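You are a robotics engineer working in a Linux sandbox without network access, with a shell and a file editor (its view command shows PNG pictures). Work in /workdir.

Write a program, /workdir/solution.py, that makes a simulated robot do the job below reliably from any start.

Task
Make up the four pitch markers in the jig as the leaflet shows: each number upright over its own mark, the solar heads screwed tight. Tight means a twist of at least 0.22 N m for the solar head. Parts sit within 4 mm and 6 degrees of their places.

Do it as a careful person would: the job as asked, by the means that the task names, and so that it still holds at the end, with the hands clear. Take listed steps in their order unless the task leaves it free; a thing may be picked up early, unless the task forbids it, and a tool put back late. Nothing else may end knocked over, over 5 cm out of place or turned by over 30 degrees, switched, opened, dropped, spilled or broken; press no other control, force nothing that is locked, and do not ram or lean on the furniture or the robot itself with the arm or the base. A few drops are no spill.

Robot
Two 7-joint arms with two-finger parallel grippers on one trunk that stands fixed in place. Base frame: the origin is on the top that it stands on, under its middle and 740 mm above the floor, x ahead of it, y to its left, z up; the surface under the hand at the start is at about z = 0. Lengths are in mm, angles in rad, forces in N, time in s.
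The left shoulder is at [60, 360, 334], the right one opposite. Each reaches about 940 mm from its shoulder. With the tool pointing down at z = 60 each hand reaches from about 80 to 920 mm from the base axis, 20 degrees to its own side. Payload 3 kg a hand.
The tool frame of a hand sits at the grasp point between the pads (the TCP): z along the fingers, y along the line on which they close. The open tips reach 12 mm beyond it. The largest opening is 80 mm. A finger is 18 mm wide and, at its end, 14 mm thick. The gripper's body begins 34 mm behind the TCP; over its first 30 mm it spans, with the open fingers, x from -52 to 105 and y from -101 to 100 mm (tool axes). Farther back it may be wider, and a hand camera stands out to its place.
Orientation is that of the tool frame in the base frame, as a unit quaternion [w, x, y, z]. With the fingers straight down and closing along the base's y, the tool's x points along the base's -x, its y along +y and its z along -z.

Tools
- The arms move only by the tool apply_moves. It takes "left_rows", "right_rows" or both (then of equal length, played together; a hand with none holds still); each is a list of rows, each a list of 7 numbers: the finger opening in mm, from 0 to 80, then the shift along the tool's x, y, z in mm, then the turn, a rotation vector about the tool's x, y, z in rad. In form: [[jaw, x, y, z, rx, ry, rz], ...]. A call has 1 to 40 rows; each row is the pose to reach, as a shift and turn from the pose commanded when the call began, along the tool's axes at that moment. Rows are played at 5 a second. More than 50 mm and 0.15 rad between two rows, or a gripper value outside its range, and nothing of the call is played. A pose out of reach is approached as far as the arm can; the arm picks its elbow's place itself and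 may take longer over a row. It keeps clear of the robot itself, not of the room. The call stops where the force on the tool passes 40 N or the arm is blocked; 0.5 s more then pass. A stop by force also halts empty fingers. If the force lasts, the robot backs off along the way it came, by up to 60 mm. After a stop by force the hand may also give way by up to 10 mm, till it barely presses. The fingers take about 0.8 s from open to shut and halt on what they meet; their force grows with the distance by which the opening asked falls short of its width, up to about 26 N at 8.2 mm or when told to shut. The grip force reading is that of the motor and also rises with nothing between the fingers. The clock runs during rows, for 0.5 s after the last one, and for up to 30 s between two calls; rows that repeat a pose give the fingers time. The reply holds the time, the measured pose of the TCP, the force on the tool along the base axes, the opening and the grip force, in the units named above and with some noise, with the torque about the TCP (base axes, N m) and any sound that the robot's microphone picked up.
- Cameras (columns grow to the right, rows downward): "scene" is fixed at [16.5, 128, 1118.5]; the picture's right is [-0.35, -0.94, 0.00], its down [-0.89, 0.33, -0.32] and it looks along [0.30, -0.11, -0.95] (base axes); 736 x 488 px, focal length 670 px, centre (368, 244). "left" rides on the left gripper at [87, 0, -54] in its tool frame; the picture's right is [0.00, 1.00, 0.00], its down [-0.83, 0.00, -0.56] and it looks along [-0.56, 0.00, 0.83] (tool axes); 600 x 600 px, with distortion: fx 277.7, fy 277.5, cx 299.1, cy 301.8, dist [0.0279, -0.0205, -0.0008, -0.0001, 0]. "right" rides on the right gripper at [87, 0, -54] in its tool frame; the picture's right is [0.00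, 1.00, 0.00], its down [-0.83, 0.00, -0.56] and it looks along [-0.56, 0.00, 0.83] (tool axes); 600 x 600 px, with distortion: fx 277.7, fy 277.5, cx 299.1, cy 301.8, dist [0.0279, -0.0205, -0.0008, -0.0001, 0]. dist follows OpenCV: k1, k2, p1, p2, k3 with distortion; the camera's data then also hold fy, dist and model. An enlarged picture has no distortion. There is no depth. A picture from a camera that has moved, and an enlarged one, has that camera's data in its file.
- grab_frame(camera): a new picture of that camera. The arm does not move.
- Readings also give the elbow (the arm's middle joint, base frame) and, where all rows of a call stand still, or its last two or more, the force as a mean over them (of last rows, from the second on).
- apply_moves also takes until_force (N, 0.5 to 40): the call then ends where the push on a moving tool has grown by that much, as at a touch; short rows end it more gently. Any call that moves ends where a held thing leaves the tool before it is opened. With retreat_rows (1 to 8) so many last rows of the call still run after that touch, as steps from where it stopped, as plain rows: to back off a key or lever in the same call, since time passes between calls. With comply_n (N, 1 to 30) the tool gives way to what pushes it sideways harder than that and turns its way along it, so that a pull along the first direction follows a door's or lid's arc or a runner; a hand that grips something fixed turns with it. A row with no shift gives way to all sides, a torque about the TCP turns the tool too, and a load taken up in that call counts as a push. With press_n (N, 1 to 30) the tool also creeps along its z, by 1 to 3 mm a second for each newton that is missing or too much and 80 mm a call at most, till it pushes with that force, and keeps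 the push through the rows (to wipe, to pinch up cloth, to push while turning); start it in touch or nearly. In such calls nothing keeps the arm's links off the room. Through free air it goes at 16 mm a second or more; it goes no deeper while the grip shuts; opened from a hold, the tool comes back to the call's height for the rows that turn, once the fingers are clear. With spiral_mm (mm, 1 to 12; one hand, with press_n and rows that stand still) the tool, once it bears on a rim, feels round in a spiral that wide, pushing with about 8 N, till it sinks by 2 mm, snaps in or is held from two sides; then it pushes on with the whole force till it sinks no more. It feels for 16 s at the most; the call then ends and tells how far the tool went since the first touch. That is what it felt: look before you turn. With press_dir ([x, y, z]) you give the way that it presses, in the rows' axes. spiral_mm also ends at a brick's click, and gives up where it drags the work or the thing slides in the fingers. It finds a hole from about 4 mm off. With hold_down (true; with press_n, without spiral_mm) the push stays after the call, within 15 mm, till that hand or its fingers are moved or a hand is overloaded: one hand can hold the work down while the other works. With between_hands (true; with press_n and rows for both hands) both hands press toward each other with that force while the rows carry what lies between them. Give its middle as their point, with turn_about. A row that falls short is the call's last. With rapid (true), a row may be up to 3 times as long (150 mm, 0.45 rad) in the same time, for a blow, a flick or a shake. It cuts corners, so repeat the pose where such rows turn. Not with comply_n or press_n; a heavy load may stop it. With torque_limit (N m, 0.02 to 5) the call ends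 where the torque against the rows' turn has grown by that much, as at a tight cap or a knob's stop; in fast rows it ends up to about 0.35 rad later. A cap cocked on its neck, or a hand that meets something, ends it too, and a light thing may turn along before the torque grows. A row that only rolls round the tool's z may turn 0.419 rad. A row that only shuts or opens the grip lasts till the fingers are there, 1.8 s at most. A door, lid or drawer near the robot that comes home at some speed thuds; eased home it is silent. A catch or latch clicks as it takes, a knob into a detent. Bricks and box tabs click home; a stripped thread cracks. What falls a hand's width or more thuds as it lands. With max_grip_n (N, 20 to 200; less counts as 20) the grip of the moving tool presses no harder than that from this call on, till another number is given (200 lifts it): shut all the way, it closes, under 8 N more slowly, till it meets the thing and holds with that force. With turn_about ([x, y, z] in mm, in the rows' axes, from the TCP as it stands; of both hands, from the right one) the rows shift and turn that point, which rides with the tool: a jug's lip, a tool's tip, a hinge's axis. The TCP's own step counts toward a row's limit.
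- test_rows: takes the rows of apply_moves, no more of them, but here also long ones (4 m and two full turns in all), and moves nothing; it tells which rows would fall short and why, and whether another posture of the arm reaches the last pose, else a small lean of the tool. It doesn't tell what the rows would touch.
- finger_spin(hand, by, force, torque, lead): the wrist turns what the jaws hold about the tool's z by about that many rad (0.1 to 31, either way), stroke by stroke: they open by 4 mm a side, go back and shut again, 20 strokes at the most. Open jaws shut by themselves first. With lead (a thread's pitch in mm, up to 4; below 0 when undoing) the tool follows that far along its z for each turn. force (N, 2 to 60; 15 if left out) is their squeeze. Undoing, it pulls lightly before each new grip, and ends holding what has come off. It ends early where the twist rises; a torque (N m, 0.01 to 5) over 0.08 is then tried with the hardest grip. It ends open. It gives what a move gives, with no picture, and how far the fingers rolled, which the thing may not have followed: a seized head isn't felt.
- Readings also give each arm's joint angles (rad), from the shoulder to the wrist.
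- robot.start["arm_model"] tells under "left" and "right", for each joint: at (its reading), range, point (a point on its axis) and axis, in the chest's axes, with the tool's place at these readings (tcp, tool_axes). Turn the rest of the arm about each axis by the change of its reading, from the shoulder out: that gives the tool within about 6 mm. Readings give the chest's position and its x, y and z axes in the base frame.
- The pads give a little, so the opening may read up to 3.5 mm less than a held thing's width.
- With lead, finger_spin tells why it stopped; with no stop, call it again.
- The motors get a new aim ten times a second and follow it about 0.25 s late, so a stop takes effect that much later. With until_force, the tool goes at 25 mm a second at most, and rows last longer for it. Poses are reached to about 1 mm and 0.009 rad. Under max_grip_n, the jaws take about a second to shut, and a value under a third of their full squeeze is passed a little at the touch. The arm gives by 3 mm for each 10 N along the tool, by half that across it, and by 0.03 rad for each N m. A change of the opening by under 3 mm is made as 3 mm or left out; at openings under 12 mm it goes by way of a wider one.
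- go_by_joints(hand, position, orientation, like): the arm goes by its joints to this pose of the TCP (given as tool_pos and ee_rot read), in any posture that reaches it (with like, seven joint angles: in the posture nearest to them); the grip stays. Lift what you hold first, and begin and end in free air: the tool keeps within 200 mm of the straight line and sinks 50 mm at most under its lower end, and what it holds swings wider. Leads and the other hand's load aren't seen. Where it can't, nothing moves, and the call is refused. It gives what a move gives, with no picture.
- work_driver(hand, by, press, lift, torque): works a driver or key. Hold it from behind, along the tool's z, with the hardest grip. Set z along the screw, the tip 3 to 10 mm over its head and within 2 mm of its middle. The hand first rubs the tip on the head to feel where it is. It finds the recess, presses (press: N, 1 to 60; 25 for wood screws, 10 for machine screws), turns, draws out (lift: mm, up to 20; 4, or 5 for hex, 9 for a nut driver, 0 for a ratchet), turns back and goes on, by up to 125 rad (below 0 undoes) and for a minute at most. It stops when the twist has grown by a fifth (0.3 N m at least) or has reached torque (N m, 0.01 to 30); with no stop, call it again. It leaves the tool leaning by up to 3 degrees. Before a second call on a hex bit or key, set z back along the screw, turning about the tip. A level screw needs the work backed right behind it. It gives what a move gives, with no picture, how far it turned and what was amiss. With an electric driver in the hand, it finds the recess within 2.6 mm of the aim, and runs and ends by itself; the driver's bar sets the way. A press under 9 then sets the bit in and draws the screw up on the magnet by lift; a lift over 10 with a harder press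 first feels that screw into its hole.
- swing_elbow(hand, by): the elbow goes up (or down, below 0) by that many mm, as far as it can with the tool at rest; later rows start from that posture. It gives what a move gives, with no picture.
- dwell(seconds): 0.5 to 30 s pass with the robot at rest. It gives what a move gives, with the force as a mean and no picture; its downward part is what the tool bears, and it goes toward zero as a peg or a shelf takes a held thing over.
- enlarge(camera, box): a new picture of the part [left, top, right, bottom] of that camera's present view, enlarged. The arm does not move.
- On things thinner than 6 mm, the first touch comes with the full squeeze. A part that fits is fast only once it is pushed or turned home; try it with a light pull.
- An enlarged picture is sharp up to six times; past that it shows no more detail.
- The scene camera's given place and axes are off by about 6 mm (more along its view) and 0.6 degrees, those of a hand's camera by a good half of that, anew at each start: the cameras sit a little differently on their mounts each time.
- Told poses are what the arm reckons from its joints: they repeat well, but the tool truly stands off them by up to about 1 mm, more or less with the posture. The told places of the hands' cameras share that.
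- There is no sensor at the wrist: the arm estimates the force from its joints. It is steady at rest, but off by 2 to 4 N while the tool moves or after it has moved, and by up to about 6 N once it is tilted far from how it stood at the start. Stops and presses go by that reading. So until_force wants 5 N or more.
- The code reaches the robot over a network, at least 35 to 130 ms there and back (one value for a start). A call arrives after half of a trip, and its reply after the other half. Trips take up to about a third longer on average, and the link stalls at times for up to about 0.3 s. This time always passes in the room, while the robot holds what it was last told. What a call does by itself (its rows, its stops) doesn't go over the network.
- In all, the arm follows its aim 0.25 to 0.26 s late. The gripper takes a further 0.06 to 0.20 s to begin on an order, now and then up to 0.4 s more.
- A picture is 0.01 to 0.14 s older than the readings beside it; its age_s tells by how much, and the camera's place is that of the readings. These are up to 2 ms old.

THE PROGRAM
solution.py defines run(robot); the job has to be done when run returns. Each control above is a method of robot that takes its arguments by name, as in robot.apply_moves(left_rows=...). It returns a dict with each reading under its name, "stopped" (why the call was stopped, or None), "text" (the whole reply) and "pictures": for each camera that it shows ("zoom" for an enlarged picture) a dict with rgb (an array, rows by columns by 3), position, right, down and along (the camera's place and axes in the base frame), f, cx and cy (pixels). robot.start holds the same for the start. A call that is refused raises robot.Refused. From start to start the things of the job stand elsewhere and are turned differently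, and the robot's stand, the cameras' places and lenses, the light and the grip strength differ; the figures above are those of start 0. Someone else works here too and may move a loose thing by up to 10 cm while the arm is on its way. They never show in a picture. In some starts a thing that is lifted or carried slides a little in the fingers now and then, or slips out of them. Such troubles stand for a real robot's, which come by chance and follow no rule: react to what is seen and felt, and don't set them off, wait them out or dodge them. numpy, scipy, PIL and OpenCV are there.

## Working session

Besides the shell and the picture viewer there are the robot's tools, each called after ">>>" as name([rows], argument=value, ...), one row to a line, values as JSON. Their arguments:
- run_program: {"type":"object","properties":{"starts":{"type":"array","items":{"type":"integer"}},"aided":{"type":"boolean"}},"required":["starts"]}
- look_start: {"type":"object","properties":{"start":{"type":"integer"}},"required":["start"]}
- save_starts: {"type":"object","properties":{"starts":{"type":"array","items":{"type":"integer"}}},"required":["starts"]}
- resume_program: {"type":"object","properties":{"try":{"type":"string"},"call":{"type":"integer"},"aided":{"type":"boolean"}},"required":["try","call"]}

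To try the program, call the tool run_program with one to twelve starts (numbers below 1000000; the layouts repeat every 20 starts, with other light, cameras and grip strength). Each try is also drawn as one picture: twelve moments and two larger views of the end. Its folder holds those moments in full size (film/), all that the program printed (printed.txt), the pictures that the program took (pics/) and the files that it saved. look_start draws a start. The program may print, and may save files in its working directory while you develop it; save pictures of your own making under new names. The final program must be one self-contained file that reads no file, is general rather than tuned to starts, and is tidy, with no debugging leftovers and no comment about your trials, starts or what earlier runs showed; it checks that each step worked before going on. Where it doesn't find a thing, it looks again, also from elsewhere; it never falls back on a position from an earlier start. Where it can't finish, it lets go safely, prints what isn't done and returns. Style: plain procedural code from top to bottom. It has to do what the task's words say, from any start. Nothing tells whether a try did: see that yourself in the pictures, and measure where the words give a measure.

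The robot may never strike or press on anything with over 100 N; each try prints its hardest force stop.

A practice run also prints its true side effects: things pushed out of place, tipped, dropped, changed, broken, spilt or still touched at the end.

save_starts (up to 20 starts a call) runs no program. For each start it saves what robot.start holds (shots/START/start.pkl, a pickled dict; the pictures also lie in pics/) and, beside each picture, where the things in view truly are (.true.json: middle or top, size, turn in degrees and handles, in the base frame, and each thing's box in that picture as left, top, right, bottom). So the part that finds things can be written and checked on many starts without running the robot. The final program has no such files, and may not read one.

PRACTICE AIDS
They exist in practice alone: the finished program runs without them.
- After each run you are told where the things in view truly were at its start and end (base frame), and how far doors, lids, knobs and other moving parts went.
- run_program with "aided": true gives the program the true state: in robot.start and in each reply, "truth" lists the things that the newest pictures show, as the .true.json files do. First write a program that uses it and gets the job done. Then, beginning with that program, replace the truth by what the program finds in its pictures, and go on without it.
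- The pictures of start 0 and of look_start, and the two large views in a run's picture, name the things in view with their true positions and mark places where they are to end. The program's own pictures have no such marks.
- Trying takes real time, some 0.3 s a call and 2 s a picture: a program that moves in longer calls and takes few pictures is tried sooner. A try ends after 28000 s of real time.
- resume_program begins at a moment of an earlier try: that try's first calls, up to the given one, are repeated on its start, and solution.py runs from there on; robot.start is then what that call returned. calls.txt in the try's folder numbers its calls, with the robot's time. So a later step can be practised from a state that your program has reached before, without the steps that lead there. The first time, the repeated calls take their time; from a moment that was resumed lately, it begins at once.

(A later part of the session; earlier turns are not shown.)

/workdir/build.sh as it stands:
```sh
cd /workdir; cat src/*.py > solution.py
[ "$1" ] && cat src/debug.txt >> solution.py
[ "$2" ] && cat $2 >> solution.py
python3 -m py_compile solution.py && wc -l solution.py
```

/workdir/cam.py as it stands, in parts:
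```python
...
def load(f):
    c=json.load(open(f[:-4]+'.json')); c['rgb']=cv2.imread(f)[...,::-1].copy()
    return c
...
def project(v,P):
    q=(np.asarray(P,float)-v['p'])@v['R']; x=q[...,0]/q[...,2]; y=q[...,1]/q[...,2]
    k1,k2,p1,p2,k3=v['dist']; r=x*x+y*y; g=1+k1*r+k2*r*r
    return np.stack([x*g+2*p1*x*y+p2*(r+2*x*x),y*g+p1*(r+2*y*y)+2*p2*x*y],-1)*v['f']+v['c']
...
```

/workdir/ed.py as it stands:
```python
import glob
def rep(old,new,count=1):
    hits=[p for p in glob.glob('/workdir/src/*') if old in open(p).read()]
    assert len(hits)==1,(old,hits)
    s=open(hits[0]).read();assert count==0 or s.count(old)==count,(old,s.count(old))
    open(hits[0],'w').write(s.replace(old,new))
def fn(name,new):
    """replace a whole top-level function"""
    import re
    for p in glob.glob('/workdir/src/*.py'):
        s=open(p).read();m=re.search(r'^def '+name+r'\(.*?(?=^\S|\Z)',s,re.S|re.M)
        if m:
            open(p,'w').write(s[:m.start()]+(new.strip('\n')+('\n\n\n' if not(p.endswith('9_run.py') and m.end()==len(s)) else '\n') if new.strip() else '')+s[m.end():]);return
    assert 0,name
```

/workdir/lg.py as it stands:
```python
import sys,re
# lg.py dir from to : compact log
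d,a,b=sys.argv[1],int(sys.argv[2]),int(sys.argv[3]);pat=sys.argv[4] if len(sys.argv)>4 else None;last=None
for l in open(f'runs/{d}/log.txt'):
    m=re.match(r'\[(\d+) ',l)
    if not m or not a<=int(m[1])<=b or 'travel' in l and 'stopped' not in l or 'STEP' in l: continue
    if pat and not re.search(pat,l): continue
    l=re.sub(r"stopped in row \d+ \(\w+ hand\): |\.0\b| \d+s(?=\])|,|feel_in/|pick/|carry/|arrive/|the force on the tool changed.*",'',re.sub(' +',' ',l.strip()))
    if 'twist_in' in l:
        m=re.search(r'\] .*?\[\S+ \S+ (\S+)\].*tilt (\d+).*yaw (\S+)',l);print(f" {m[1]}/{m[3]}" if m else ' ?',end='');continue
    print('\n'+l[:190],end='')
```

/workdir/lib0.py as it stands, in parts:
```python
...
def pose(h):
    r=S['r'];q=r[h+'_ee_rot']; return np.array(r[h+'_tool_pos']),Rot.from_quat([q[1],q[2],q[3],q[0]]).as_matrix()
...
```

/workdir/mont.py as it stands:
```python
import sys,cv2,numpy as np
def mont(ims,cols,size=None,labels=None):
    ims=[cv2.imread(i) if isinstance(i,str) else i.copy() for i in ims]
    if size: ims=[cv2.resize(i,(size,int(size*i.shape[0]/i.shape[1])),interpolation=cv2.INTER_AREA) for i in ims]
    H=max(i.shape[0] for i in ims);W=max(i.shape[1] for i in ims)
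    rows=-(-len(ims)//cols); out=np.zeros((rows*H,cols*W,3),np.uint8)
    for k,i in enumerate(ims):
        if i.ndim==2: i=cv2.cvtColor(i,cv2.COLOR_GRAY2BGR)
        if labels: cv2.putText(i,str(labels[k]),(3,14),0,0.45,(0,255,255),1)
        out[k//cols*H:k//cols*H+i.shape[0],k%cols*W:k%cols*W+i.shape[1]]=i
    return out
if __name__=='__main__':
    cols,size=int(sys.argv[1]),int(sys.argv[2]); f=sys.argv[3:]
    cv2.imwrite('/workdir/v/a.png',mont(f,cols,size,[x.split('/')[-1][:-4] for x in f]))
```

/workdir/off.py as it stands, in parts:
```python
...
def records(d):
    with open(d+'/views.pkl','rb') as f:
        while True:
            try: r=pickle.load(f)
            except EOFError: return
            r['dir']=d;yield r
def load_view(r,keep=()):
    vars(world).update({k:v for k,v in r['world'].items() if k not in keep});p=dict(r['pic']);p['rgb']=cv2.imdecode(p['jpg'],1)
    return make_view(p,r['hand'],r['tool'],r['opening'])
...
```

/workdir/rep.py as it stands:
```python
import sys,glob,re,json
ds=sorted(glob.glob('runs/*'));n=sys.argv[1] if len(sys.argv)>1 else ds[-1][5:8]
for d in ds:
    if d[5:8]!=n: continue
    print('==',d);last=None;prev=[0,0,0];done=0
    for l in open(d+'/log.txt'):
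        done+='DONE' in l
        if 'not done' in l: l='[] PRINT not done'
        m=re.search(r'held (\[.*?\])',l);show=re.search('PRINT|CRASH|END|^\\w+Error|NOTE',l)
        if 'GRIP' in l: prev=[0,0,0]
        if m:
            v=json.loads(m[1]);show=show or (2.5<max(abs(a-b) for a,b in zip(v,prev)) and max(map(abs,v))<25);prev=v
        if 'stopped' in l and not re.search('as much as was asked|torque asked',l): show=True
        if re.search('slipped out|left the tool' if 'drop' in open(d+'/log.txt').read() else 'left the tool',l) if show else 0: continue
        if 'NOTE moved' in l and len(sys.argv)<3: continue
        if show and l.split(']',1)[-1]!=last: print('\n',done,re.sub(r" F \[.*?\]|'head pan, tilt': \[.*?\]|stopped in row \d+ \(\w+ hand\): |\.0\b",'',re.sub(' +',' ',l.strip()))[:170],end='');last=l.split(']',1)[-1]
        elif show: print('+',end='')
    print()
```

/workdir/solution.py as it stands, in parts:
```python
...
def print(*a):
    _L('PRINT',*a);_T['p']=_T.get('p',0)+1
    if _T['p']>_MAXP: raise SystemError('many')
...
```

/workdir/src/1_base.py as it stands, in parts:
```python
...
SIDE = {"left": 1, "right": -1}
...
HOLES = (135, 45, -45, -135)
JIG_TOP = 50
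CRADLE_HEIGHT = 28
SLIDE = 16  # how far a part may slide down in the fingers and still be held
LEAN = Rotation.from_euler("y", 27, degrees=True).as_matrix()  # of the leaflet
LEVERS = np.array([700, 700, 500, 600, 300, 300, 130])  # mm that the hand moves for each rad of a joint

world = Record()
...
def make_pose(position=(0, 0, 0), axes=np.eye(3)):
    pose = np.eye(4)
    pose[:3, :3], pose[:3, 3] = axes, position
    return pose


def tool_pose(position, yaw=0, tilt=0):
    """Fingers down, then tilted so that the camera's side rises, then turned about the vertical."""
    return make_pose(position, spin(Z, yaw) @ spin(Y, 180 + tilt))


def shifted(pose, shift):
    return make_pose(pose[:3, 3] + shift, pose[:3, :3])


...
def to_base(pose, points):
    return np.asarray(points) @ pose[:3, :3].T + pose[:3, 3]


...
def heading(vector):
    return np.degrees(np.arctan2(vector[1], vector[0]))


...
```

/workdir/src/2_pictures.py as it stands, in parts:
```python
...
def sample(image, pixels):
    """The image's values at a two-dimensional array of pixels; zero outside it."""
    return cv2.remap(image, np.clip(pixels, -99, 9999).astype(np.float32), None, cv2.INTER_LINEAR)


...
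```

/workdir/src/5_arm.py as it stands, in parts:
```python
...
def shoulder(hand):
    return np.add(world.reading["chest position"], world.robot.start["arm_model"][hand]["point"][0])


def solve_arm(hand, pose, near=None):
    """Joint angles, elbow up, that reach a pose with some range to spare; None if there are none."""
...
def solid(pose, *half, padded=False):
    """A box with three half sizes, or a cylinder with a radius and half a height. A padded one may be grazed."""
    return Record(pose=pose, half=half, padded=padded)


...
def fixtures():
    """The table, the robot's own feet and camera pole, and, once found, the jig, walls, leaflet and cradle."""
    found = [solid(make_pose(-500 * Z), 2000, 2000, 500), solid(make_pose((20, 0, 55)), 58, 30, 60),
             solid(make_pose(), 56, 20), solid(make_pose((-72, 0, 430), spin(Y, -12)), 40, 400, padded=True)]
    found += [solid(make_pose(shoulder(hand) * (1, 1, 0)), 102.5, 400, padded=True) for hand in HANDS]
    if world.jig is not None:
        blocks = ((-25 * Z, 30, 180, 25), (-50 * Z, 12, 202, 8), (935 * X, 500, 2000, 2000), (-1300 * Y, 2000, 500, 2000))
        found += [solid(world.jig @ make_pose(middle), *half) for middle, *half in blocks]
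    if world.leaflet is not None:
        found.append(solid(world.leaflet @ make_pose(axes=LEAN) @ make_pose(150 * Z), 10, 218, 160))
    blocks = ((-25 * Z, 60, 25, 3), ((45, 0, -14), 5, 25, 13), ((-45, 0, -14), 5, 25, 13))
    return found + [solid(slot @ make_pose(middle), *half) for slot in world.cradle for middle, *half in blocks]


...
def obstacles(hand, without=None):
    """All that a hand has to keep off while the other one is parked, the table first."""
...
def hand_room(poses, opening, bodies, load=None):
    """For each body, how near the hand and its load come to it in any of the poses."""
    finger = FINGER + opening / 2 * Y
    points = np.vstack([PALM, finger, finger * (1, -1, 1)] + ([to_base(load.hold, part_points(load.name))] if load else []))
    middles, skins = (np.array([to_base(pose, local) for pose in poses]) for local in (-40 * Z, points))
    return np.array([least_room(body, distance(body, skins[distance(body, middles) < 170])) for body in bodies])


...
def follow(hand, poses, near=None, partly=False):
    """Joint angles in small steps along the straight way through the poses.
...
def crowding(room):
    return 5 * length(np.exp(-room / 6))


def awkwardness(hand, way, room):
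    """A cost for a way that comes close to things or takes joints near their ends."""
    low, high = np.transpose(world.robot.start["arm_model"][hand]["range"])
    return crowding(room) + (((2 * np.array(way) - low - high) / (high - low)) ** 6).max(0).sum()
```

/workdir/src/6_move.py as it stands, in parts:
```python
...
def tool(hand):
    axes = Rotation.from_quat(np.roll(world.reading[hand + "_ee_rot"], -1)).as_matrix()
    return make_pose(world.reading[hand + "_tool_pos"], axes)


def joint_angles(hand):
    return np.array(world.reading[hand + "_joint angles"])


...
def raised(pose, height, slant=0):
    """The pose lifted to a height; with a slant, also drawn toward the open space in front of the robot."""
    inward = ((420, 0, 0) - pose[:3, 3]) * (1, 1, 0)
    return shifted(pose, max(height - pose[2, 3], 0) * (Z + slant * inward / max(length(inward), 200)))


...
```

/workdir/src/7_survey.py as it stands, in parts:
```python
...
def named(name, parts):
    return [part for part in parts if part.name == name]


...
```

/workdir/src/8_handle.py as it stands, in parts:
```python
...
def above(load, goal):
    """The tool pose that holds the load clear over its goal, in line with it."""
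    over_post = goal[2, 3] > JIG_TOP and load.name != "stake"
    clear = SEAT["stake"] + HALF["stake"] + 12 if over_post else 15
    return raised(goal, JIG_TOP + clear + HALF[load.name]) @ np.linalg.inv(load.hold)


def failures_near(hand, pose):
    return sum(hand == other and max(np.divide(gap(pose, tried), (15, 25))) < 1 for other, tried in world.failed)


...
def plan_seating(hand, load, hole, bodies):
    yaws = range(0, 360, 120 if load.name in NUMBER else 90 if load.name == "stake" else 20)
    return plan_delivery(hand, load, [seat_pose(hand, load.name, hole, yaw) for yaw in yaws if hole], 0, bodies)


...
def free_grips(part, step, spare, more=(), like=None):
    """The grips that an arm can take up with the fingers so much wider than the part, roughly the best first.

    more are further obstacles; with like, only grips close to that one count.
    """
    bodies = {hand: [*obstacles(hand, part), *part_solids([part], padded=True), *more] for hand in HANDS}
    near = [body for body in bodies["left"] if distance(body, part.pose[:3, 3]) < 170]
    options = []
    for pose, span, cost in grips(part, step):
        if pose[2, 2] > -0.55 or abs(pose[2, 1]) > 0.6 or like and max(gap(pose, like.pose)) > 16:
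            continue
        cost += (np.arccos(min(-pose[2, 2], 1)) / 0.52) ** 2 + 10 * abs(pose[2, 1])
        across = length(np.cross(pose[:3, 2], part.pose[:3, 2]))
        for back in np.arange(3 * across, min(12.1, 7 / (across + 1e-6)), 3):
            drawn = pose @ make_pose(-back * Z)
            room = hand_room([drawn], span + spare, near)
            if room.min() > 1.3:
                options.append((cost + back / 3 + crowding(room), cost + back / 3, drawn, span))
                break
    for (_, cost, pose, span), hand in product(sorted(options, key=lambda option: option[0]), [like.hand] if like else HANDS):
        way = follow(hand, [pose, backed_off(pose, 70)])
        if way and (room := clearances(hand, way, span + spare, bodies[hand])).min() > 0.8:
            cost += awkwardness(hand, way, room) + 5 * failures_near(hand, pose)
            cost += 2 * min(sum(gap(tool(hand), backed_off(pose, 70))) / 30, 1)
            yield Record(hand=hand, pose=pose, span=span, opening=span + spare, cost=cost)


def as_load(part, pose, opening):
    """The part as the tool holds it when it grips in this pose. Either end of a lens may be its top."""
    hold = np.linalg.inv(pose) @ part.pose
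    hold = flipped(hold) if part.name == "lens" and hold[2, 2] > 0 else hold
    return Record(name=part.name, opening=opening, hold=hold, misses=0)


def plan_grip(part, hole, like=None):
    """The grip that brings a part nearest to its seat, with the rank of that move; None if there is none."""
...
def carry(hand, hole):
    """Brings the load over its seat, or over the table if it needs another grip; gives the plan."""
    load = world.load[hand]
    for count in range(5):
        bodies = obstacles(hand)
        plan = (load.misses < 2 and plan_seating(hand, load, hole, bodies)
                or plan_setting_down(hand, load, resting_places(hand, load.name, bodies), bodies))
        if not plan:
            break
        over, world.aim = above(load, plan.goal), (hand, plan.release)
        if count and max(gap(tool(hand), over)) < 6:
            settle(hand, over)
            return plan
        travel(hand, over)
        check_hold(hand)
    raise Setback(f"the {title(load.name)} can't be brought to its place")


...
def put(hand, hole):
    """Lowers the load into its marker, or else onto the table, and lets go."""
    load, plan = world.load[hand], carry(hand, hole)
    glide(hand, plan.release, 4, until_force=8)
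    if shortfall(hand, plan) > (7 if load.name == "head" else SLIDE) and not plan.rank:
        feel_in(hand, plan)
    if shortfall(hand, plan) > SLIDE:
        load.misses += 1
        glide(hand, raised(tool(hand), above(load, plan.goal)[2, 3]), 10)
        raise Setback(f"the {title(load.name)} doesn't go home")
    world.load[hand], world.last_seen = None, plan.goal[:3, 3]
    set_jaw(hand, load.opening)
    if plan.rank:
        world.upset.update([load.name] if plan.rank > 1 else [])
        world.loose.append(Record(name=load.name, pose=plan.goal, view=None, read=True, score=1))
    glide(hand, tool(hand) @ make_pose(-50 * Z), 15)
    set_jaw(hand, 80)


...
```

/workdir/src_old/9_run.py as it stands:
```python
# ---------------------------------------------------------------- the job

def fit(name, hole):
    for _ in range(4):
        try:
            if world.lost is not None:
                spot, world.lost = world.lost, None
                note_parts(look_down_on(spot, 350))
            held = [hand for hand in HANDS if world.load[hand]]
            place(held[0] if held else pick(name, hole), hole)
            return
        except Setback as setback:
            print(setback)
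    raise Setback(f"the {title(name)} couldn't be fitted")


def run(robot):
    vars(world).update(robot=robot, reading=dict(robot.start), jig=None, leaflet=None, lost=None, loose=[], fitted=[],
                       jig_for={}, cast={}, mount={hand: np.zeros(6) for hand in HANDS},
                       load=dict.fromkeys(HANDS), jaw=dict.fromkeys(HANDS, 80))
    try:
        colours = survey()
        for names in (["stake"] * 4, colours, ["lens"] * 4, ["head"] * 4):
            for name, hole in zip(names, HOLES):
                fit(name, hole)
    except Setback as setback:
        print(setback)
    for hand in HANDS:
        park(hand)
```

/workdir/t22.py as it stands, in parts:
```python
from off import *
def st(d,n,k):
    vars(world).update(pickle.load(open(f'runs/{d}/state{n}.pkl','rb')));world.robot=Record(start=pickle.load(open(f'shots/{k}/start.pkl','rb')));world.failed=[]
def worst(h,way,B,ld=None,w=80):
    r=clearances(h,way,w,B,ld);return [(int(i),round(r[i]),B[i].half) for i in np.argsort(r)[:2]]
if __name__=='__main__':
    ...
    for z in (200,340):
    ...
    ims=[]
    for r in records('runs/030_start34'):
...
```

>>> run_program(starts=[34,39,37], aided=true)

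```text
start 34: the program ran to its end; ended at 1409 s after 584 calls; force stops 0; side effects: none; picture: runs/034_start34/film.png
truly, at the start (base frame, mm): marker stake middle [317.0, 214.0, 28.0], turned -121.0 degrees; green number sleeve middle [247.0, -117.0, 25.0], turned -21.0 degrees; marker lens middle [563.0, -427.0, 14.0], turned 103.0 degrees; marker stake middle [291.0, 171.0, 28.0], turned -121.0 degrees; blue number sleeve middle [472.0, -132.0, 25.0], turned 35.0 degrees; marker lens middle [539.0, -259.0, 14.0], turned 167.0 degrees; marker stake middle [266.0, 128.0, 28.0], turned -121.0 degrees; red number sleeve middle [463.0, -251.0, 25.0], turned 12.0 degrees; marker lens middle [262.0, -523.0, 14.0], turned -47.0 degrees; marker stake middle [240.0, 85.0, 28.0], turned -121.0 degrees; yellow number sleeve middle [262.0, -371.0, 25.0], turned -19.0 degrees; marker lens middle [106.0, -518.0, 14.0], turned 86.0 degrees; solar head middle [446.0, -430.0, 9.0], turned -141.0 degrees; solar head middle [339.0, -614.0, 9.0], turned 106.0 degrees; solar head middle [469.0, -540.0, 9.0], turned 110.0 degrees; solar head middle [730.0, -454.0, 9.0], turned -153.0 degrees
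truly, at the end (base frame, mm): marker stake middle [374.0, -355.0, 73.0], turned -180.0 degrees; green number sleeve middle [374.0, -85.0, 80.0], turned -94.0 degrees; marker lens middle [375.0, -175.0, 119.0], turned 100.0 degrees; marker stake middle [374.0, -265.0, 73.0], turned 1.0 degrees; blue number sleeve middle [375.0, -175.0, 80.0], turned 29.0 degrees; marker lens middle [374.0, -85.0, 119.0], turned 146.0 degrees; marker stake middle [374.0, -175.0, 73.0], turned -2.0 degrees; red number sleeve middle [374.0, -264.0, 80.0], turned 150.0 degrees; marker lens middle [374.0, -265.0, 119.0], turned -46.0 degrees; marker stake middle [374.0, -85.0, 73.0], turned 178.0 degrees; yellow number sleeve middle [374.0, -355.0, 80.0], turned -90.0 degrees; marker lens middle [373.0, -355.0, 119.0], turned 146.0 degrees; solar head middle [374.0, -85.0, 142.0], turned -156.0 degrees; solar head middle [374.0, -265.0, 142.0], turned 52.0 degrees; solar head middle [374.0, -175.0, 142.0], turned -40.0 degrees; solar head middle [455.0, -642.0, 9.0], turned -123.0 degrees

start 39: the program ran to its end; ended at 525 s after 191 calls; force stops 0; side effects: none; picture: runs/034_start39/film.png
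truly, at the start (base frame, mm): marker stake middle [317.0, 410.0, 28.0], turned -54.0 degrees; green number sleeve middle [189.0, -27.0, 25.0], turned 50.0 degrees; marker lens middle [229.0, -337.0, 14.0], turned 84.0 degrees; marker stake middle [347.0, 369.0, 28.0], turned -54.0 degrees; blue number sleeve middle [135.0, -122.0, 25.0], turned 38.0 degrees; marker lens middle [397.0, -325.0, 14.0], turned 148.0 degrees; marker stake middle [376.0, 329.0, 28.0], turned -54.0 degrees; red number sleeve middle [138.0, 77.0, 25.0], turned -29.0 degrees; marker lens middle [494.0, -320.0, 14.0], turned 21.0 degrees; marker stake middle [406.0, 289.0, 28.0], turned -54.0 degrees; yellow number sleeve middle [145.0, -217.0, 25.0], turned 32.0 degrees; marker lens middle [382.0, -439.0, 14.0], turned -52.0 degrees; solar head middle [301.0, -390.0, 9.0], turned 98.0 degrees; solar head middle [409.0, -206.0, 9.0], turned -38.0 degrees; solar head middle [436.0, -30.0, 9.0], turned -72.0 degrees; solar head middle [246.0, -194.0, 9.0], turned -116.0 degrees
truly, at the end (base frame, mm): marker stake middle [316.0, 411.0, 28.0], turned -54.0 degrees; green number sleeve middle [189.0, -27.0, 25.0], turned 50.0 degrees; marker lens middle [229.0, -337.0, 14.0], turned 84.0 degrees; marker stake middle [337.0, 385.0, 34.0], turned -43.0 degrees; blue number sleeve middle [135.0, -122.0, 25.0], turned 38.0 degrees; marker lens middle [397.0, -325.0, 14.0], turned 148.0 degrees; marker stake middle [324.0, 75.0, 73.0], turned 0.0 degrees; red number sleeve middle [138.0, 77.0, 25.0], turned -29.0 degrees; marker lens middle [494.0, -320.0, 14.0], turned 21.0 degrees; marker stake middle [324.0, 165.0, 73.0], turned 90.0 degrees; yellow number sleeve middle [145.0, -217.0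, 25.0], turned 32.0 degrees; marker lens middle [382.0, -439.0, 14.0], turned -52.0 degrees; solar head middle [301.0, -390.0, 9.0], turned 98.0 degrees; solar head middle [409.0, -206.0, 9.0], turned -38.0 degrees; solar head middle [436.0, -30.0, 9.0], turned -72.0 degrees; solar head middle [246.0, -194.0, 9.0], turned -116.0 degrees

start 37: the program ran to its end; ended at 1797 s after 729 calls; force stops 1, the hardest at 40 N; side effects: none; picture: runs/034_start37/film.png
truly, at the start (base frame, mm): marker stake middle [440.0, 230.0, 28.0], turned -112.0 degrees; green number sleeve middle [298.0, -357.0, 25.0], turned 107.0 degrees; marker lens middle [428.0, -584.0, 14.0], turned 30.0 degrees; marker stake middle [422.0, 183.0, 28.0], turned -112.0 degrees; blue number sleeve middle [481.0, -353.0, 25.0], turned 32.0 degrees; marker lens middle [300.0, -530.0, 14.0], turned -118.0 degrees; marker stake middle [403.0, 137.0, 28.0], turned -112.0 degrees; red number sleeve middle [182.0, -356.0, 25.0], turned -145.0 degrees; marker lens middle [205.0, -487.0, 14.0], turned -2.0 degrees; marker stake middle [385.0, 90.0, 28.0], turned -112.0 degrees; yellow number sleeve middle [243.0, 11.0, 25.0], turned 167.0 degrees; marker lens middle [628.0, -432.0, 14.0], turned -81.0 degrees; solar head middle [176.0, -622.0, 9.0], turned 82.0 degrees; solar head middle [395.0, -507.0, 9.0], turned 22.0 degrees; solar head middle [603.0, -581.0, 9.0], turned -83.0 degrees; solar head middle [523.0, -487.0, 9.0], turned 46.0 degrees
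truly, at the end (base frame, mm): green number sleeve middle [374.0, -85.0, 80.0], turned 150.0 degrees; marker lens middle [374.0, -355.0, 119.0], turned 46.0 degrees; blue number sleeve middle [374.0, -175.0, 80.0], turned 149.0 degrees; marker lens middle [374.0, -265.0, 119.0], turned -97.0 degrees; red number sleeve middle [374.0, -265.0, 80.0], turned -90.0 degrees; yellow number sleeve middle [374.0, -355.0, 80.0], turned 147.0 degrees; solar head middle [374.0, -355.0, 142.0], turned 114.0 degrees; solar head middle [374.0, -85.0, 142.0], turned -45.0 degrees; solar head middle [374.0, -265.0, 142.0], turned -29.0 degrees; solar head middle [374.0, -175.0, 142.0], turned 93.0 degrees
```

```bash
cd /workdir && python3 rep.py 034 | cut -c1-170
```

```text
== runs/034_start34

 1 [76 156s] NOTE drop stake [286, 116, 80]
 3 [134 274s] NOTE drop stake [336, 202, 79]
 3 [153 311s] apply pick/arrive/glide r [346, 218.8, 79.3] w 16.1 held [2.5, 0.6, -5.4] tilt 90/90 yaw 58
 3 [162 329s] apply put/feel_in/press_down r [372.9, -351.8, 95.2] w 16.1 held [3, 0.8, -6] tilt 2/1 yaw 180 {'stopped': 'it sank and bears again, or is held from two sid
 5 [199 406s] NOTE drop blue [416, -159, 260]
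 6 [243 494s] NOTE drop red [375, -266, 201]
 6 [247 499s] PRINT the sleeve 13 sits the wrong way round
 7 [275 552s] NOTE drop yellow [262, -371, 237]
 7 [310 616s] PRINT the sleeve 14 sits the wrong way round
 12 [463 1004s] apply tighten/straighten r [373.6, -84.5, 145.7] w 53.2 {'stopped': 'the torque grew by the amount asked; the commanded pose is ', 'stopped in row 6 (righ
 13 [477 1028s] NOTE drop head [473, -368, 203]
 13 [516 1183s] apply tighten/straighten r [373.8, -174.5, 145.3] w 52.8 {'stopped': 'the torque grew by the amount asked; the commanded pose is', 'stopped in row 10 (rig
 14 [528 1204s] NOTE drop head [339, -613, 64]
 15 [575 1368s] PRINT the right arm has no free way+++++++++++++
 15 [] PRINT not done
 15 [584 1409s] END 199.08
== runs/034_start37

 0 [62 120s] NOTE drop green [298, -357, 260]
 3 [189 397s] NOTE drop stake [553, 29, 232]
 5 [278 583s] NOTE drop blue [458, -292, 261]
 6 [319 662s] NOTE drop red [172, -122, 340]
 6 [354 770s] PRINT the left hand fell short: out of reach
 6 [367 808s] apply pick/arrive/glide l [635.2, 264.2, 66.6] w 50.5 {'stopped': 'the force on the tool passed its limit at 40 N (the readings', 'stops so far': '1, the ha
 6 [367 812s] PRINT the left hand fell short: the force on the tool passed its limit at 40 N (the readings are from after the stop); the commanded pose is now the measure
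 6 [384 860s] PRINT the left hand fell short: out of reach
 7 [423 932s] PRINT the fingers didn't close on the sleeve 14
 7 [442 970s] NOTE drop yellow [371, -60, 287]
 8 [483 1042s] NOTE drop lens [587, -302, 265]
 9 [521 1114s] NOTE drop lens [205, -489, 75]
 15 [704 1673s] NOTE drop head [374, -356, 173]
 15 [706 1673s] apply put/carry/travel/go_to/arrive/glide r [374, -356.6, 173.1] w 0 held [4.8, -1.3, 18.2] tilt 0/0 yaw 122 {'stops so far': '1, the hardest at 40 N'}
 16 [729 1797s] END 331.33
== runs/034_start39

 1 [87 168s] NOTE drop stake [395, 344, 260]
 2 [122 237s] NOTE drop stake [365, 383, 79]
 2 [131 263s] PRINT the stake doesn't show where it was
 2 [144 314s] PRINT no stake can be reached
 2 [152 368s] PRINT the stake doesn't show where it was+
 2 [175 455s] PRINT no stake can be reached
 2 [184 510s] PRINT the stake doesn't show where it was
 2 [] PRINT not done+++++++++++++
 2 [191 525s] END 226.76
```

```bash
cd /workdir && export OMP_NUM_THREADS=1 && python3 lg.py 034_start34 477 503 | cut -c1-150; echo; python3 lg.py 034_start34 572 584 | cut -c1-150 | head -8; echo; python3 lg.py 034_start37 319 430 'PRINT|GRIP|SEE|NOTE|set_jaw' | cut -c1-150; grep -E "^\[(352|353|354|382|383|384) " runs/034_start37/log.txt | cut -c1-330
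```

```text
[477] NOTE drop head [473 -368 203]
[479] PRINT the head slipped out of the fingers
[480] NOTE moved solar head [507 -477 27] 90
[481] apply check_seat/seek/look_down_on/look_from/set_jaw r [494.3 -368.8 289.3] F [1.3 1.2 -0.8] w 79.6
[483] SEE head:1.29/1 head:0.86/1.2 head(L):0.94/1.4
[486] SEE head(L):1.15/1.7 head:0.69/1.6 head:0.60/0.3
[486] GRIP head [507.77 -475.56 26.5] [0.25 -0.97 0] ('right' -75 0.71 68 7.8) 1.23
[489] SEE head(L):0.94/1.1
[489] GRIP head [507.7 -476.39 26.5] [0.28 -0.96 0] ('right' -74 0.71 68 6) 0.4
[490] apply glide r [509.2 -482.4 59.6] F [1.2 1.3 -0.5] w 67.8
[491] apply glide r [509.8 -482.6 28.6] F [1.7 0.3 0.3] w 67.8
[492] apply settle/glide r [508.9 -481.7 27.6] F [1.8 0.7 0.5] w 67.8
[493] apply set_jaw r [509 -481.7 27.6] F [1.4 0.7 -0.1] w 53
[494] apply glide r [509.6 -482.2 78.1] F [1.5 0.8 -1] w 53 held [0.7 -0.3 -0.7] tilt 90/90 yaw -164
[500] apply put/glide r [374.8 -174.5 151.8] F [1.4 1.3 1] w 53 held [1.4 0 -0.9] tilt 0/0 yaw -22 {'stopped': '
[501] apply put/set_jaw r [374.8 -174.6 151.8] F [1.6 1.5 0.3] w 68.2
[502] apply put/glide r [402.3 -197.1 186.8] F [0.2 1 -0.1] w 68.2
[503] apply put/set_jaw r [402.3 -197 186.8] F [0.2 1 -0.1] w 80.1


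[572] apply glide r [729.7 -452 49.2] F [-0.4 0.6 0.2] w 68
[573] apply glide r [729.3 -452.8 17] F [0 -0.4 0.1] w 68
[574] apply set_jaw r [729.5 -452.5 16.8] F [0 0.2 0.1] w 52.8
[575] apply glide r [729.3 -452.2 67.6] F [1.3 0.4 -0.5] w 52.8 held [-0.7 -1.5 -0] tilt 0/0 yaw -153
[575] PRINT the right arm has no free way
[575] PRINT the right arm has no free way
[575] PRINT the right arm has no free way


[319] NOTE drop red [172 -122 340]
[321] PRINT the sleeve 13 slipped out of the fingers
[322] NOTE moved red number sleeve [96 -103 22] 90
[323] apply check_seat/seek/look_down_on/look_from/set_jaw l [194.4 -122 289.3] F [1.8 1 2] w 80.1
[325] SEE yellow:1.27/0.4 red(L):1.20/0.5 lens:0.81/0.4 head:0.69/0.1
[325] GRIP red [96.28 -103.33 21.8] [-0.97 0.24 0] ('left' -194 -0.26 57.6 16.4) 7.87
[329] SEE red(L):1.17/0.6
[329] GRIP red [95.43 -102.9 21.8] [-0.97 0.24 -0] ('left' -194 -0.26 57.6 14.5) 2.75
[332] apply set_jaw l [102.3 -104.6 24.6] F [0.4 0.4 -0.1] w 42.5
[341] NOTE moved red number sleeve [618 281 22] 90
[341] apply put/set_jaw l [611.1 284.8 24.6] F [-0.7 0.8 1] w 57.5
[343] apply put/set_jaw l [604 295.5 73] F [0.2 0.5 -0.4] w 79.6
[343] GRIP red [614.45 279.14 21.8] [0.5 -0.87 0] ('left' -60 0.61 50.6 8.6) 5.54
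[348] SEE red(L):1.26/1.2
[348] GRIP red [617.55 279.94 21.8] [0.5 -0.87 0] ('left' -60 0.7 50.6 18.2) 4.28
[348] GRIP red [617.55 279.94 21.8] [0.5 -0.87 0] ('left' -60 0.7 50.6 18.2) 18.09
[353] SEE red(L):1.22/0.8
[353] GRIP red [618.37 280.31 21.8] [0.5 -0.87 0] ('left' -60 0.7 50.6 9.7) 0.47
[354] PRINT the left hand fell short: out of reach
[358] apply check_seat/seek/look_down_on/look_from/set_jaw l [597.1 283.5 289.7] F [1.6 0.8 0.9] w 79.6
[360] SEE red(L):1.22/0.8
[360] GRIP red [617.98 280.25 21.8] [0.5 -0.87 0] ('left' -60 0.7 50.6 23.6) 16.6
[366] SEE red(L):1.23/0.7
[366] GRIP red [618.14 280.37 21.8] [0.5 -0.87 0] ('left' -60 0.7 50.6 21.6) 2.22
[367] PRINT the left hand fell short: the force on the tool passed its limit at 40 N (the readings are from after the stop); the commanded pose is now
[372] apply check_seat/seek/look_down_on/look_from/set_jaw l [597.1 284.1 289.3] F [-0.2 1.5 1.9] w 79.6 {'stops so far': '1 the hardest at 40 N'}
[374] SEE red(L):1.21/0.9
[374] GRIP red [618.16 280.17 21.8] [0.5 -0.87 0] ('left' -240 -0.5 50.6 20.5) 17.17
[377] SEE red(L):0.86/1.5
[377] GRIP red [617.96 279.5 21.8] [0.5 -0.87 -0] ('left' -240 -0.5 50.6 18.5) 2.07
[383] apply set_jaw l [625.5 266.8 25.3] F [-1.5 3.4 8.2] w 42.8 {'stops so far': '1 the hardest at 40 N'}
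[384] PRINT the left hand fell short: out of reach
[389] apply put/set_jaw l [615.6 282.1 39.6] F [-0.7 -0.3 1.6] w 50.8 {'stops so far': '1 the hardest at 40 N'}
[391] apply put/set_jaw l [616.6 326.1 64.3] F [-1 0.3 0.3] w 79.7 {'stops so far': '1 the hardest at 40 N'}
[391] GRIP red [614.45 279.14 25] [0 0 1] ('left' -45 -0 57.6 2.1) 0.92
[396] SEE red:1.23/0.7
[396] GRIP red [615.52 278.52 25] [-0 -0 1] ('left' -45 0 57.6 0.2) 0.22
[399] NOTE moved red number sleeve [615 278 25] 0
[399] apply set_jaw l [614.9 278.2 45.3] F [-0.1 1.2 0.8] w 42.7 {'stops so far': '1 the hardest at 40 N'}
[409] apply put/set_jaw l [373.3 -265.2 111.7] F [0.5 0.9 1] w 57.6 {'stops so far': '1 the hardest at 40 N'}
[411] apply put/set_jaw l [373.1 -265.7 162.1] F [-0.1 0.9 0.1] w 79.6 {'stops so far': '1 the hardest at 40 N'}
[413] GRIP yellow [243.25 10.69 25] [-0 0 1] ('left' -90 -0 57.6 2.4) 2.02
[419] SEE yellow:1.26/0.4
[419] GRIP yellow [243.18 10.62 25] [-0 0 1] ('left' -90 -0 57.6 0.4) 0.22
[420] NOTE moved yellow number sleeve [314 25 25] 0
[422] apply set_jaw l [243.2 10.2 45] F [-1.9 1.3 1.2] w 0 {'stops so far': '1 the hardest at 40 N'}
[423] apply set_jaw l [243.2 10.2 44.9] F [-1.7 1.1 1.2] w 57.5 {'stops so far': '1 the hardest at 40 N'}
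[423] PRINT the fingers didn't close on the sleeve 14
[424] NOTE moved yellow number sleeve [338 25 25] 0
[429] SEE yellow:1.28/0.6
[429] GRIP yellow [338.3 24.52 25] [0 0 1] ('left' -90 -0 57.6 2.2) 2.17
[353 767s]   SEE red(L):1.22/0.8
[353 767s] GRIP red [618.37, 280.31, 21.8] [0.5, -0.87, 0.0] ('left', -60, 0.7, 50.6, 9.7) 0.47
[354 767s]   apply pick/arrive/glide l [635.4, 263.8, 62.1] F [-1.8, 3.8, 16.5] w 50.5  
[354 770s] PRINT the left hand fell short: out of reach
[354 770s] STEP red -45
[382 856s]   apply pick/settle/arrive/glide l [626.5, 266.6, 25.7] F [-1.8, 3.4, 9.2] w 50.5  {'stops so far': '1, the hardest at 40 N'}
[383 857s]   apply pick/set_jaw l [625.5, 266.8, 25.3] F [-1.5, 3.4, 8.2] w 42.8  {'stops so far': '1, the hardest at 40 N'}
[384 858s]   apply pick/arrive/glide l [619.2, 262.0, 70.1] F [1.8, 0.7, 0.8] w 42.8 held [-1.5, -1.5, 1.0] tilt 91/91 yaw 31 {'stops so far': '1, the hardest at 40 N'}
[384 860s] PRINT the left hand fell short: out of reach
[384 860s] STEP red -45
```

```bash
cd /workdir && export OMP_NUM_THREADS=1 && cat > t27.py <<'E'
from off import *
ims=[]
for k in range(20):
    s=pickle.load(open(f'shots/{k}/start.pkl','rb'));p=s['pictures']['scene']
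    T=[t for f in glob.glob(f'shots/{k}/**/*.true.json',recursive=True) for t in (lambda j:j if isinstance(j,list) else j.get('things',[]))(json.load(open(f)))]
    J=[t for t in T if 'jig' in t['name']]
    if not J:
        D=[d for d in glob.glob('runs/0[23]*') if int(d.split('start')[1])%20==k and glob.glob(d+'/state*')]
        if not D: continue
        j=pickle.load(open(glob.glob(D[0]+'/state*')[0],'rb'))['jig'][:3,3]
    else: j=np.array(J[0]['centre'])
    x,y=np.meshgrid(np.arange(560,-440,-2.),np.arange(900,-900,-2.),indexing='ij');P=np.stack([x+j[0],y+j[1],0*x+30],-1)-p['position']
    u=np.stack([P@p['right'],P@p['down']],-1)/(P@p['along'])[...,None]*p['f']+(p['cx'],p['cy'])
    im=cv2.remap(np.asarray(p['rgb'],np.float32),u.astype(np.float32),None,1,borderValue=(np.nan,)*3);ims.append(im)
print(len(ims));m=np.nan_to_num(np.nanmedian(ims,0))[...,::-1].astype(np.uint8).copy()
for X_ in range(-400,501,100):
  for Y_ in range(-800,801,100): cv2.circle(m,((900-Y_)//2,(560-X_)//2),2 if X_%500 or Y_%500 else 4,(0,255,255),-1)
cv2.imwrite('m.png',m)
E
python3 t27.py 2>&1 | tail -3
```

```text
20
```

View /workdir/m.png

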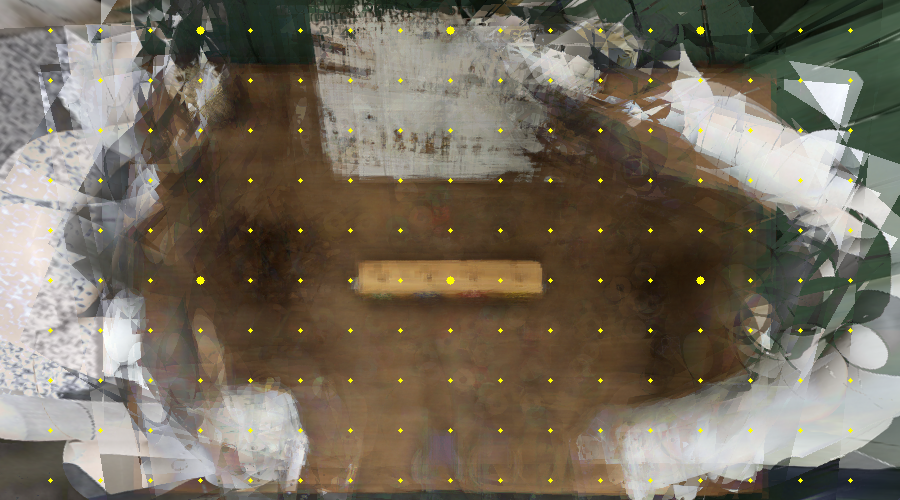

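```bash
cd /workdir && export OMP_NUM_THREADS=1 && cat > t28.py <<'E'
from off import *
ims=[];done=set()
for d in sorted(glob.glob('runs/0[23]*'))[::-1]:
    k=int(d.split('start')[1])%20
    if k in done or not glob.glob(d+'/state*') or not glob.glob(d+'/views.pkl'): continue
    done.add(k);j=pickle.load(open(glob.glob(d+'/state*')[0],'rb'))['jig'];best=None
    x,y=np.meshgrid(np.arange(480,160,-1.6),np.arange(680,300,-1.6),indexing='ij');P=to_base(j,np.stack([x,y,0*x-15],-1))
    for r in islice(records(d),3):
        v=load_view(r);u=project(v,P);f=sample(v.free,u).mean()
        if not best or f>best[0]: best=(f,sample(v.rgb,u))
    im=(255*(best[1][...,::-1]/255)**.6).astype(np.uint8).copy()
    for X_ in (200,300,400):
        for Y_ in (400,500,600): cv2.circle(im,(int((680-Y_)/1.6),int((480-X_)/1.6)),2,(0,255,255),-1)
    ims.append(im)
cv2.imwrite('m.png',mont(ims,5))
E
python3 t28.py 2>&1 | tail -3
```

```text
(no output)
```

View /workdir/m.png

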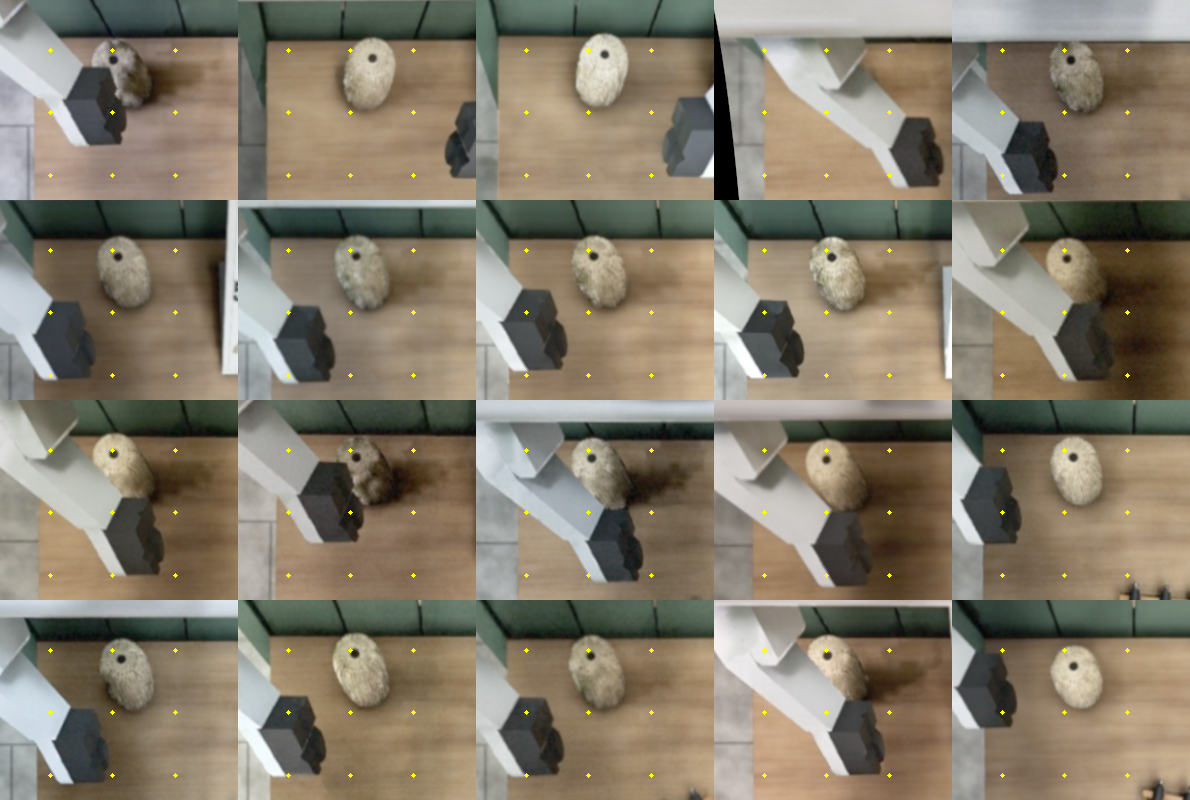

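```bash
cd /workdir && export OMP_NUM_THREADS=1 && python3 - <<'E'
from ed import *
rep('''        blocks = ((-25 * Z, 30, 180, 25), (-50 * Z, 12, 202, 8), (935 * X, 500, 2000, 2000), (-1300 * Y, 2000, 500, 2000))
        found += [solid(world.jig @ make_pose(middle), *half) for middle, *half in blocks]
''','''        found += [solid(world.jig @ make_pose(middle), *half) for middle, *half in BENCH]
''')
rep('''JIG_TOP = 50
''','''JIG_TOP = 50
BENCH = (  # what is fixed round the jig: its middle from the jig's top, and its half sizes
    (-25 * Z, 30, 180, 25), (-50 * Z, 12, 202, 8),  # the jig and its lugs
    (935 * X, 500, 2000, 2000), (-1300 * Y, 2000, 500, 2000),  # the walls
    ((352, 472, -10), 48, 45))  # the ball of twine
''')
rep("once found, the jig, walls, leaflet and cradle","once found, the bench, leaflet and cradle")
rep('''        load.misses += 1
''','')
rep("load.misses < 2 and","load.tries < 3 and")
rep("misses=0","tries=0")
rep('''    load = world.load[hand]
    for count in range(5):
        bodies''','''    load = world.load[hand]
    load.tries += 1
    for count in range(5):
        bodies''')
E
cat > t29.py <<'E'
from t22 import *
st('034_start34',575,14);h='right';ld=world.load[h];ld.tries=0;B=obstacles(h);now=joint_angles(h);print(now,tool(h).round(2),world.leaflet.round(2),worst(h,[now],B,ld,53))
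pl=plan_seating(h,ld,-135,B);goal=above(ld,pl.goal);print(goal.round(2))
home=solve_arm(h, tool_pose(shoulder(h) + (360, -60 * SIDE[h], 90)))
for slant,z in product((0,.8),(0,140,200,260,340,420)):
    rise=[now]+follow(h,[tool(h),raised(tool(h),z,slant)],now,True)[1:];fall=follow(h,[goal,raised(goal,z,slant)],partly=True)
    print(slant,z,len(rise),worst(h,rise,B,ld,53)[0][:2],len(fall),worst(h,fall,B,ld,53)[0][:2],worst(h,np.linspace(rise[-1],fall[-1],12),B,ld,53)[0][:2],worst(h,np.linspace(rise[-1],home,12),B,ld,53)[0][:2])
E
python3 t29.py
```

```text
[-0.086  0.688 -0.054  1.881 -0.204  0.337  0.585] [[-8.400e-01  5.000e-01  2.300e-01  7.293e+02]
 [ 4.800e-01  8.700e-01 -1.300e-01 -4.522e+02]
 [-2.600e-01  0.000e+00 -9.700e-01  6.760e+01]
 [ 0.000e+00  0.000e+00  0.000e+00  1.000e+00]] [[ 1.00e+00 -5.00e-02  0.00e+00  6.04e+02]
 [ 5.00e-02  1.00e+00  0.00e+00 -1.56e+02]
 [ 0.00e+00  0.00e+00  1.00e+00  0.00e+00]
 [ 0.00e+00  0.00e+00  0.00e+00  1.00e+00]] [(11, 8, (10, 218, 160)), (8, 21, (500, 2000, 2000))]
[[ 3.3000e-01 -9.4000e-01 -9.0000e-02  3.7442e+02]
 [-9.1000e-01 -3.4000e-01  2.4000e-01 -3.5515e+02]
 [-2.6000e-01  0.0000e+00 -9.7000e-01  1.7280e+02]
 [ 0.0000e+00  0.0000e+00  0.0000e+00  1.0000e+00]]
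0 0 2 (11, 8) 2 (69, 23) (11, -10) (11, -10)
0 140 5 (11, -9) 2 (69, 23) (11, -10) (11, -10)
0 200 7 (11, -10) 3 (69, 23) (11, -9) (11, -10)
0 260 10 (11, -10) 5 (69, 23) (11, 7) (11, 7)
0 340 13 (11, -10) 8 (69, 23) (8, 21) (8, 21)
0 420 16 (11, -10) 12 (69, 23) (8, 21) (8, 21)
0.8 0 2 (11, 8) 2 (69, 23) (11, -10) (11, -10)
0.8 140 5 (11, -10) 2 (69, 23) (11, -10) (11, -10)
0.8 200 9 (11, -10) 3 (69, 23) (11, -7) (11, -7)
0.8 260 12 (11, -10) 6 (69, 23) (0, 40) (0, 40)
0.8 340 16 (11, -10) 10 (69, 23) (0, 40) (0, 40)
0.8 420 20 (11, -10) 15 (69, 23) (0, 40) (0, 40)
```

```bash
cd /workdir && export OMP_NUM_THREADS=1 && grep -E "GRIP head \[7" runs/034_start34/log.txt | cut -c1-140; ls runs/034_start34/state5*; python3 - <<'E'
from ed import *
rep('''            cost += awkwardness(hand, way, room) + 5 * failures_near(hand, pose)
''','''            overhead = hand_room([shifted(pose, height * Z) for height in (110, 150, 190)], span + spare, bodies[hand])
            cost += awkwardness(hand, way, room) + crowding(overhead) + 5 * failures_near(hand, pose)
''')
E
cat > t29.py <<'E'
from t22 import *
S=sorted(int(f.split('state')[1][:-4]) for f in glob.glob(f'runs/034_start34/state*'))
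st('034_start34',S[-2],14);part=named('head',world.loose)[0];print(part.pose[:3,3]);t=time.time()
g=plan_grip(part,-135);print(g.hand,g.rank,g.cost,heading(g.pose[:3,1])-90,g.pose[2,0],time.time()-t)
for g in sorted(islice(free_grips(part,15,14),40),key=lambda g:g.cost)[:8]: print(g.hand,round(g.cost,1),round(heading(g.pose[:3,1])-90),g.pose[2,0].round(2))
E
python3 t29.py
```

```text
[560 1343s] GRIP head [730.83, -452.65, 9.0] [0.0, -0.0, 1.0] ('right', -30, -0.26, 68, 7.8) 1.09
[571 1358s] GRIP head [730.35, -452.68, 9.0] [0.0, -0.0, 1.0] ('right', -30, -0.26, 68, 5.9) 0.32
runs/034_start34/state520.pkl
runs/034_start34/state530.pkl
runs/034_start34/state534.pkl
runs/034_start34/state560.pkl
runs/034_start34/state575.pkl
[ 730.83468911 -452.65388755    9.        ]
right 0 10.277290446704411 44.99994319376657 -0.49999999977689247 1.0134780406951904
right 10.3 45 -0.5
right 11.5 -135 0.5
right 13.1 -135 0.71
right 14.0 45 -0.26
right 15.7 -135 0.26
right 30.7 -30 -0.26
```

```bash
cd /workdir; ./build.sh debug
```

```text
1592 solution.py
```

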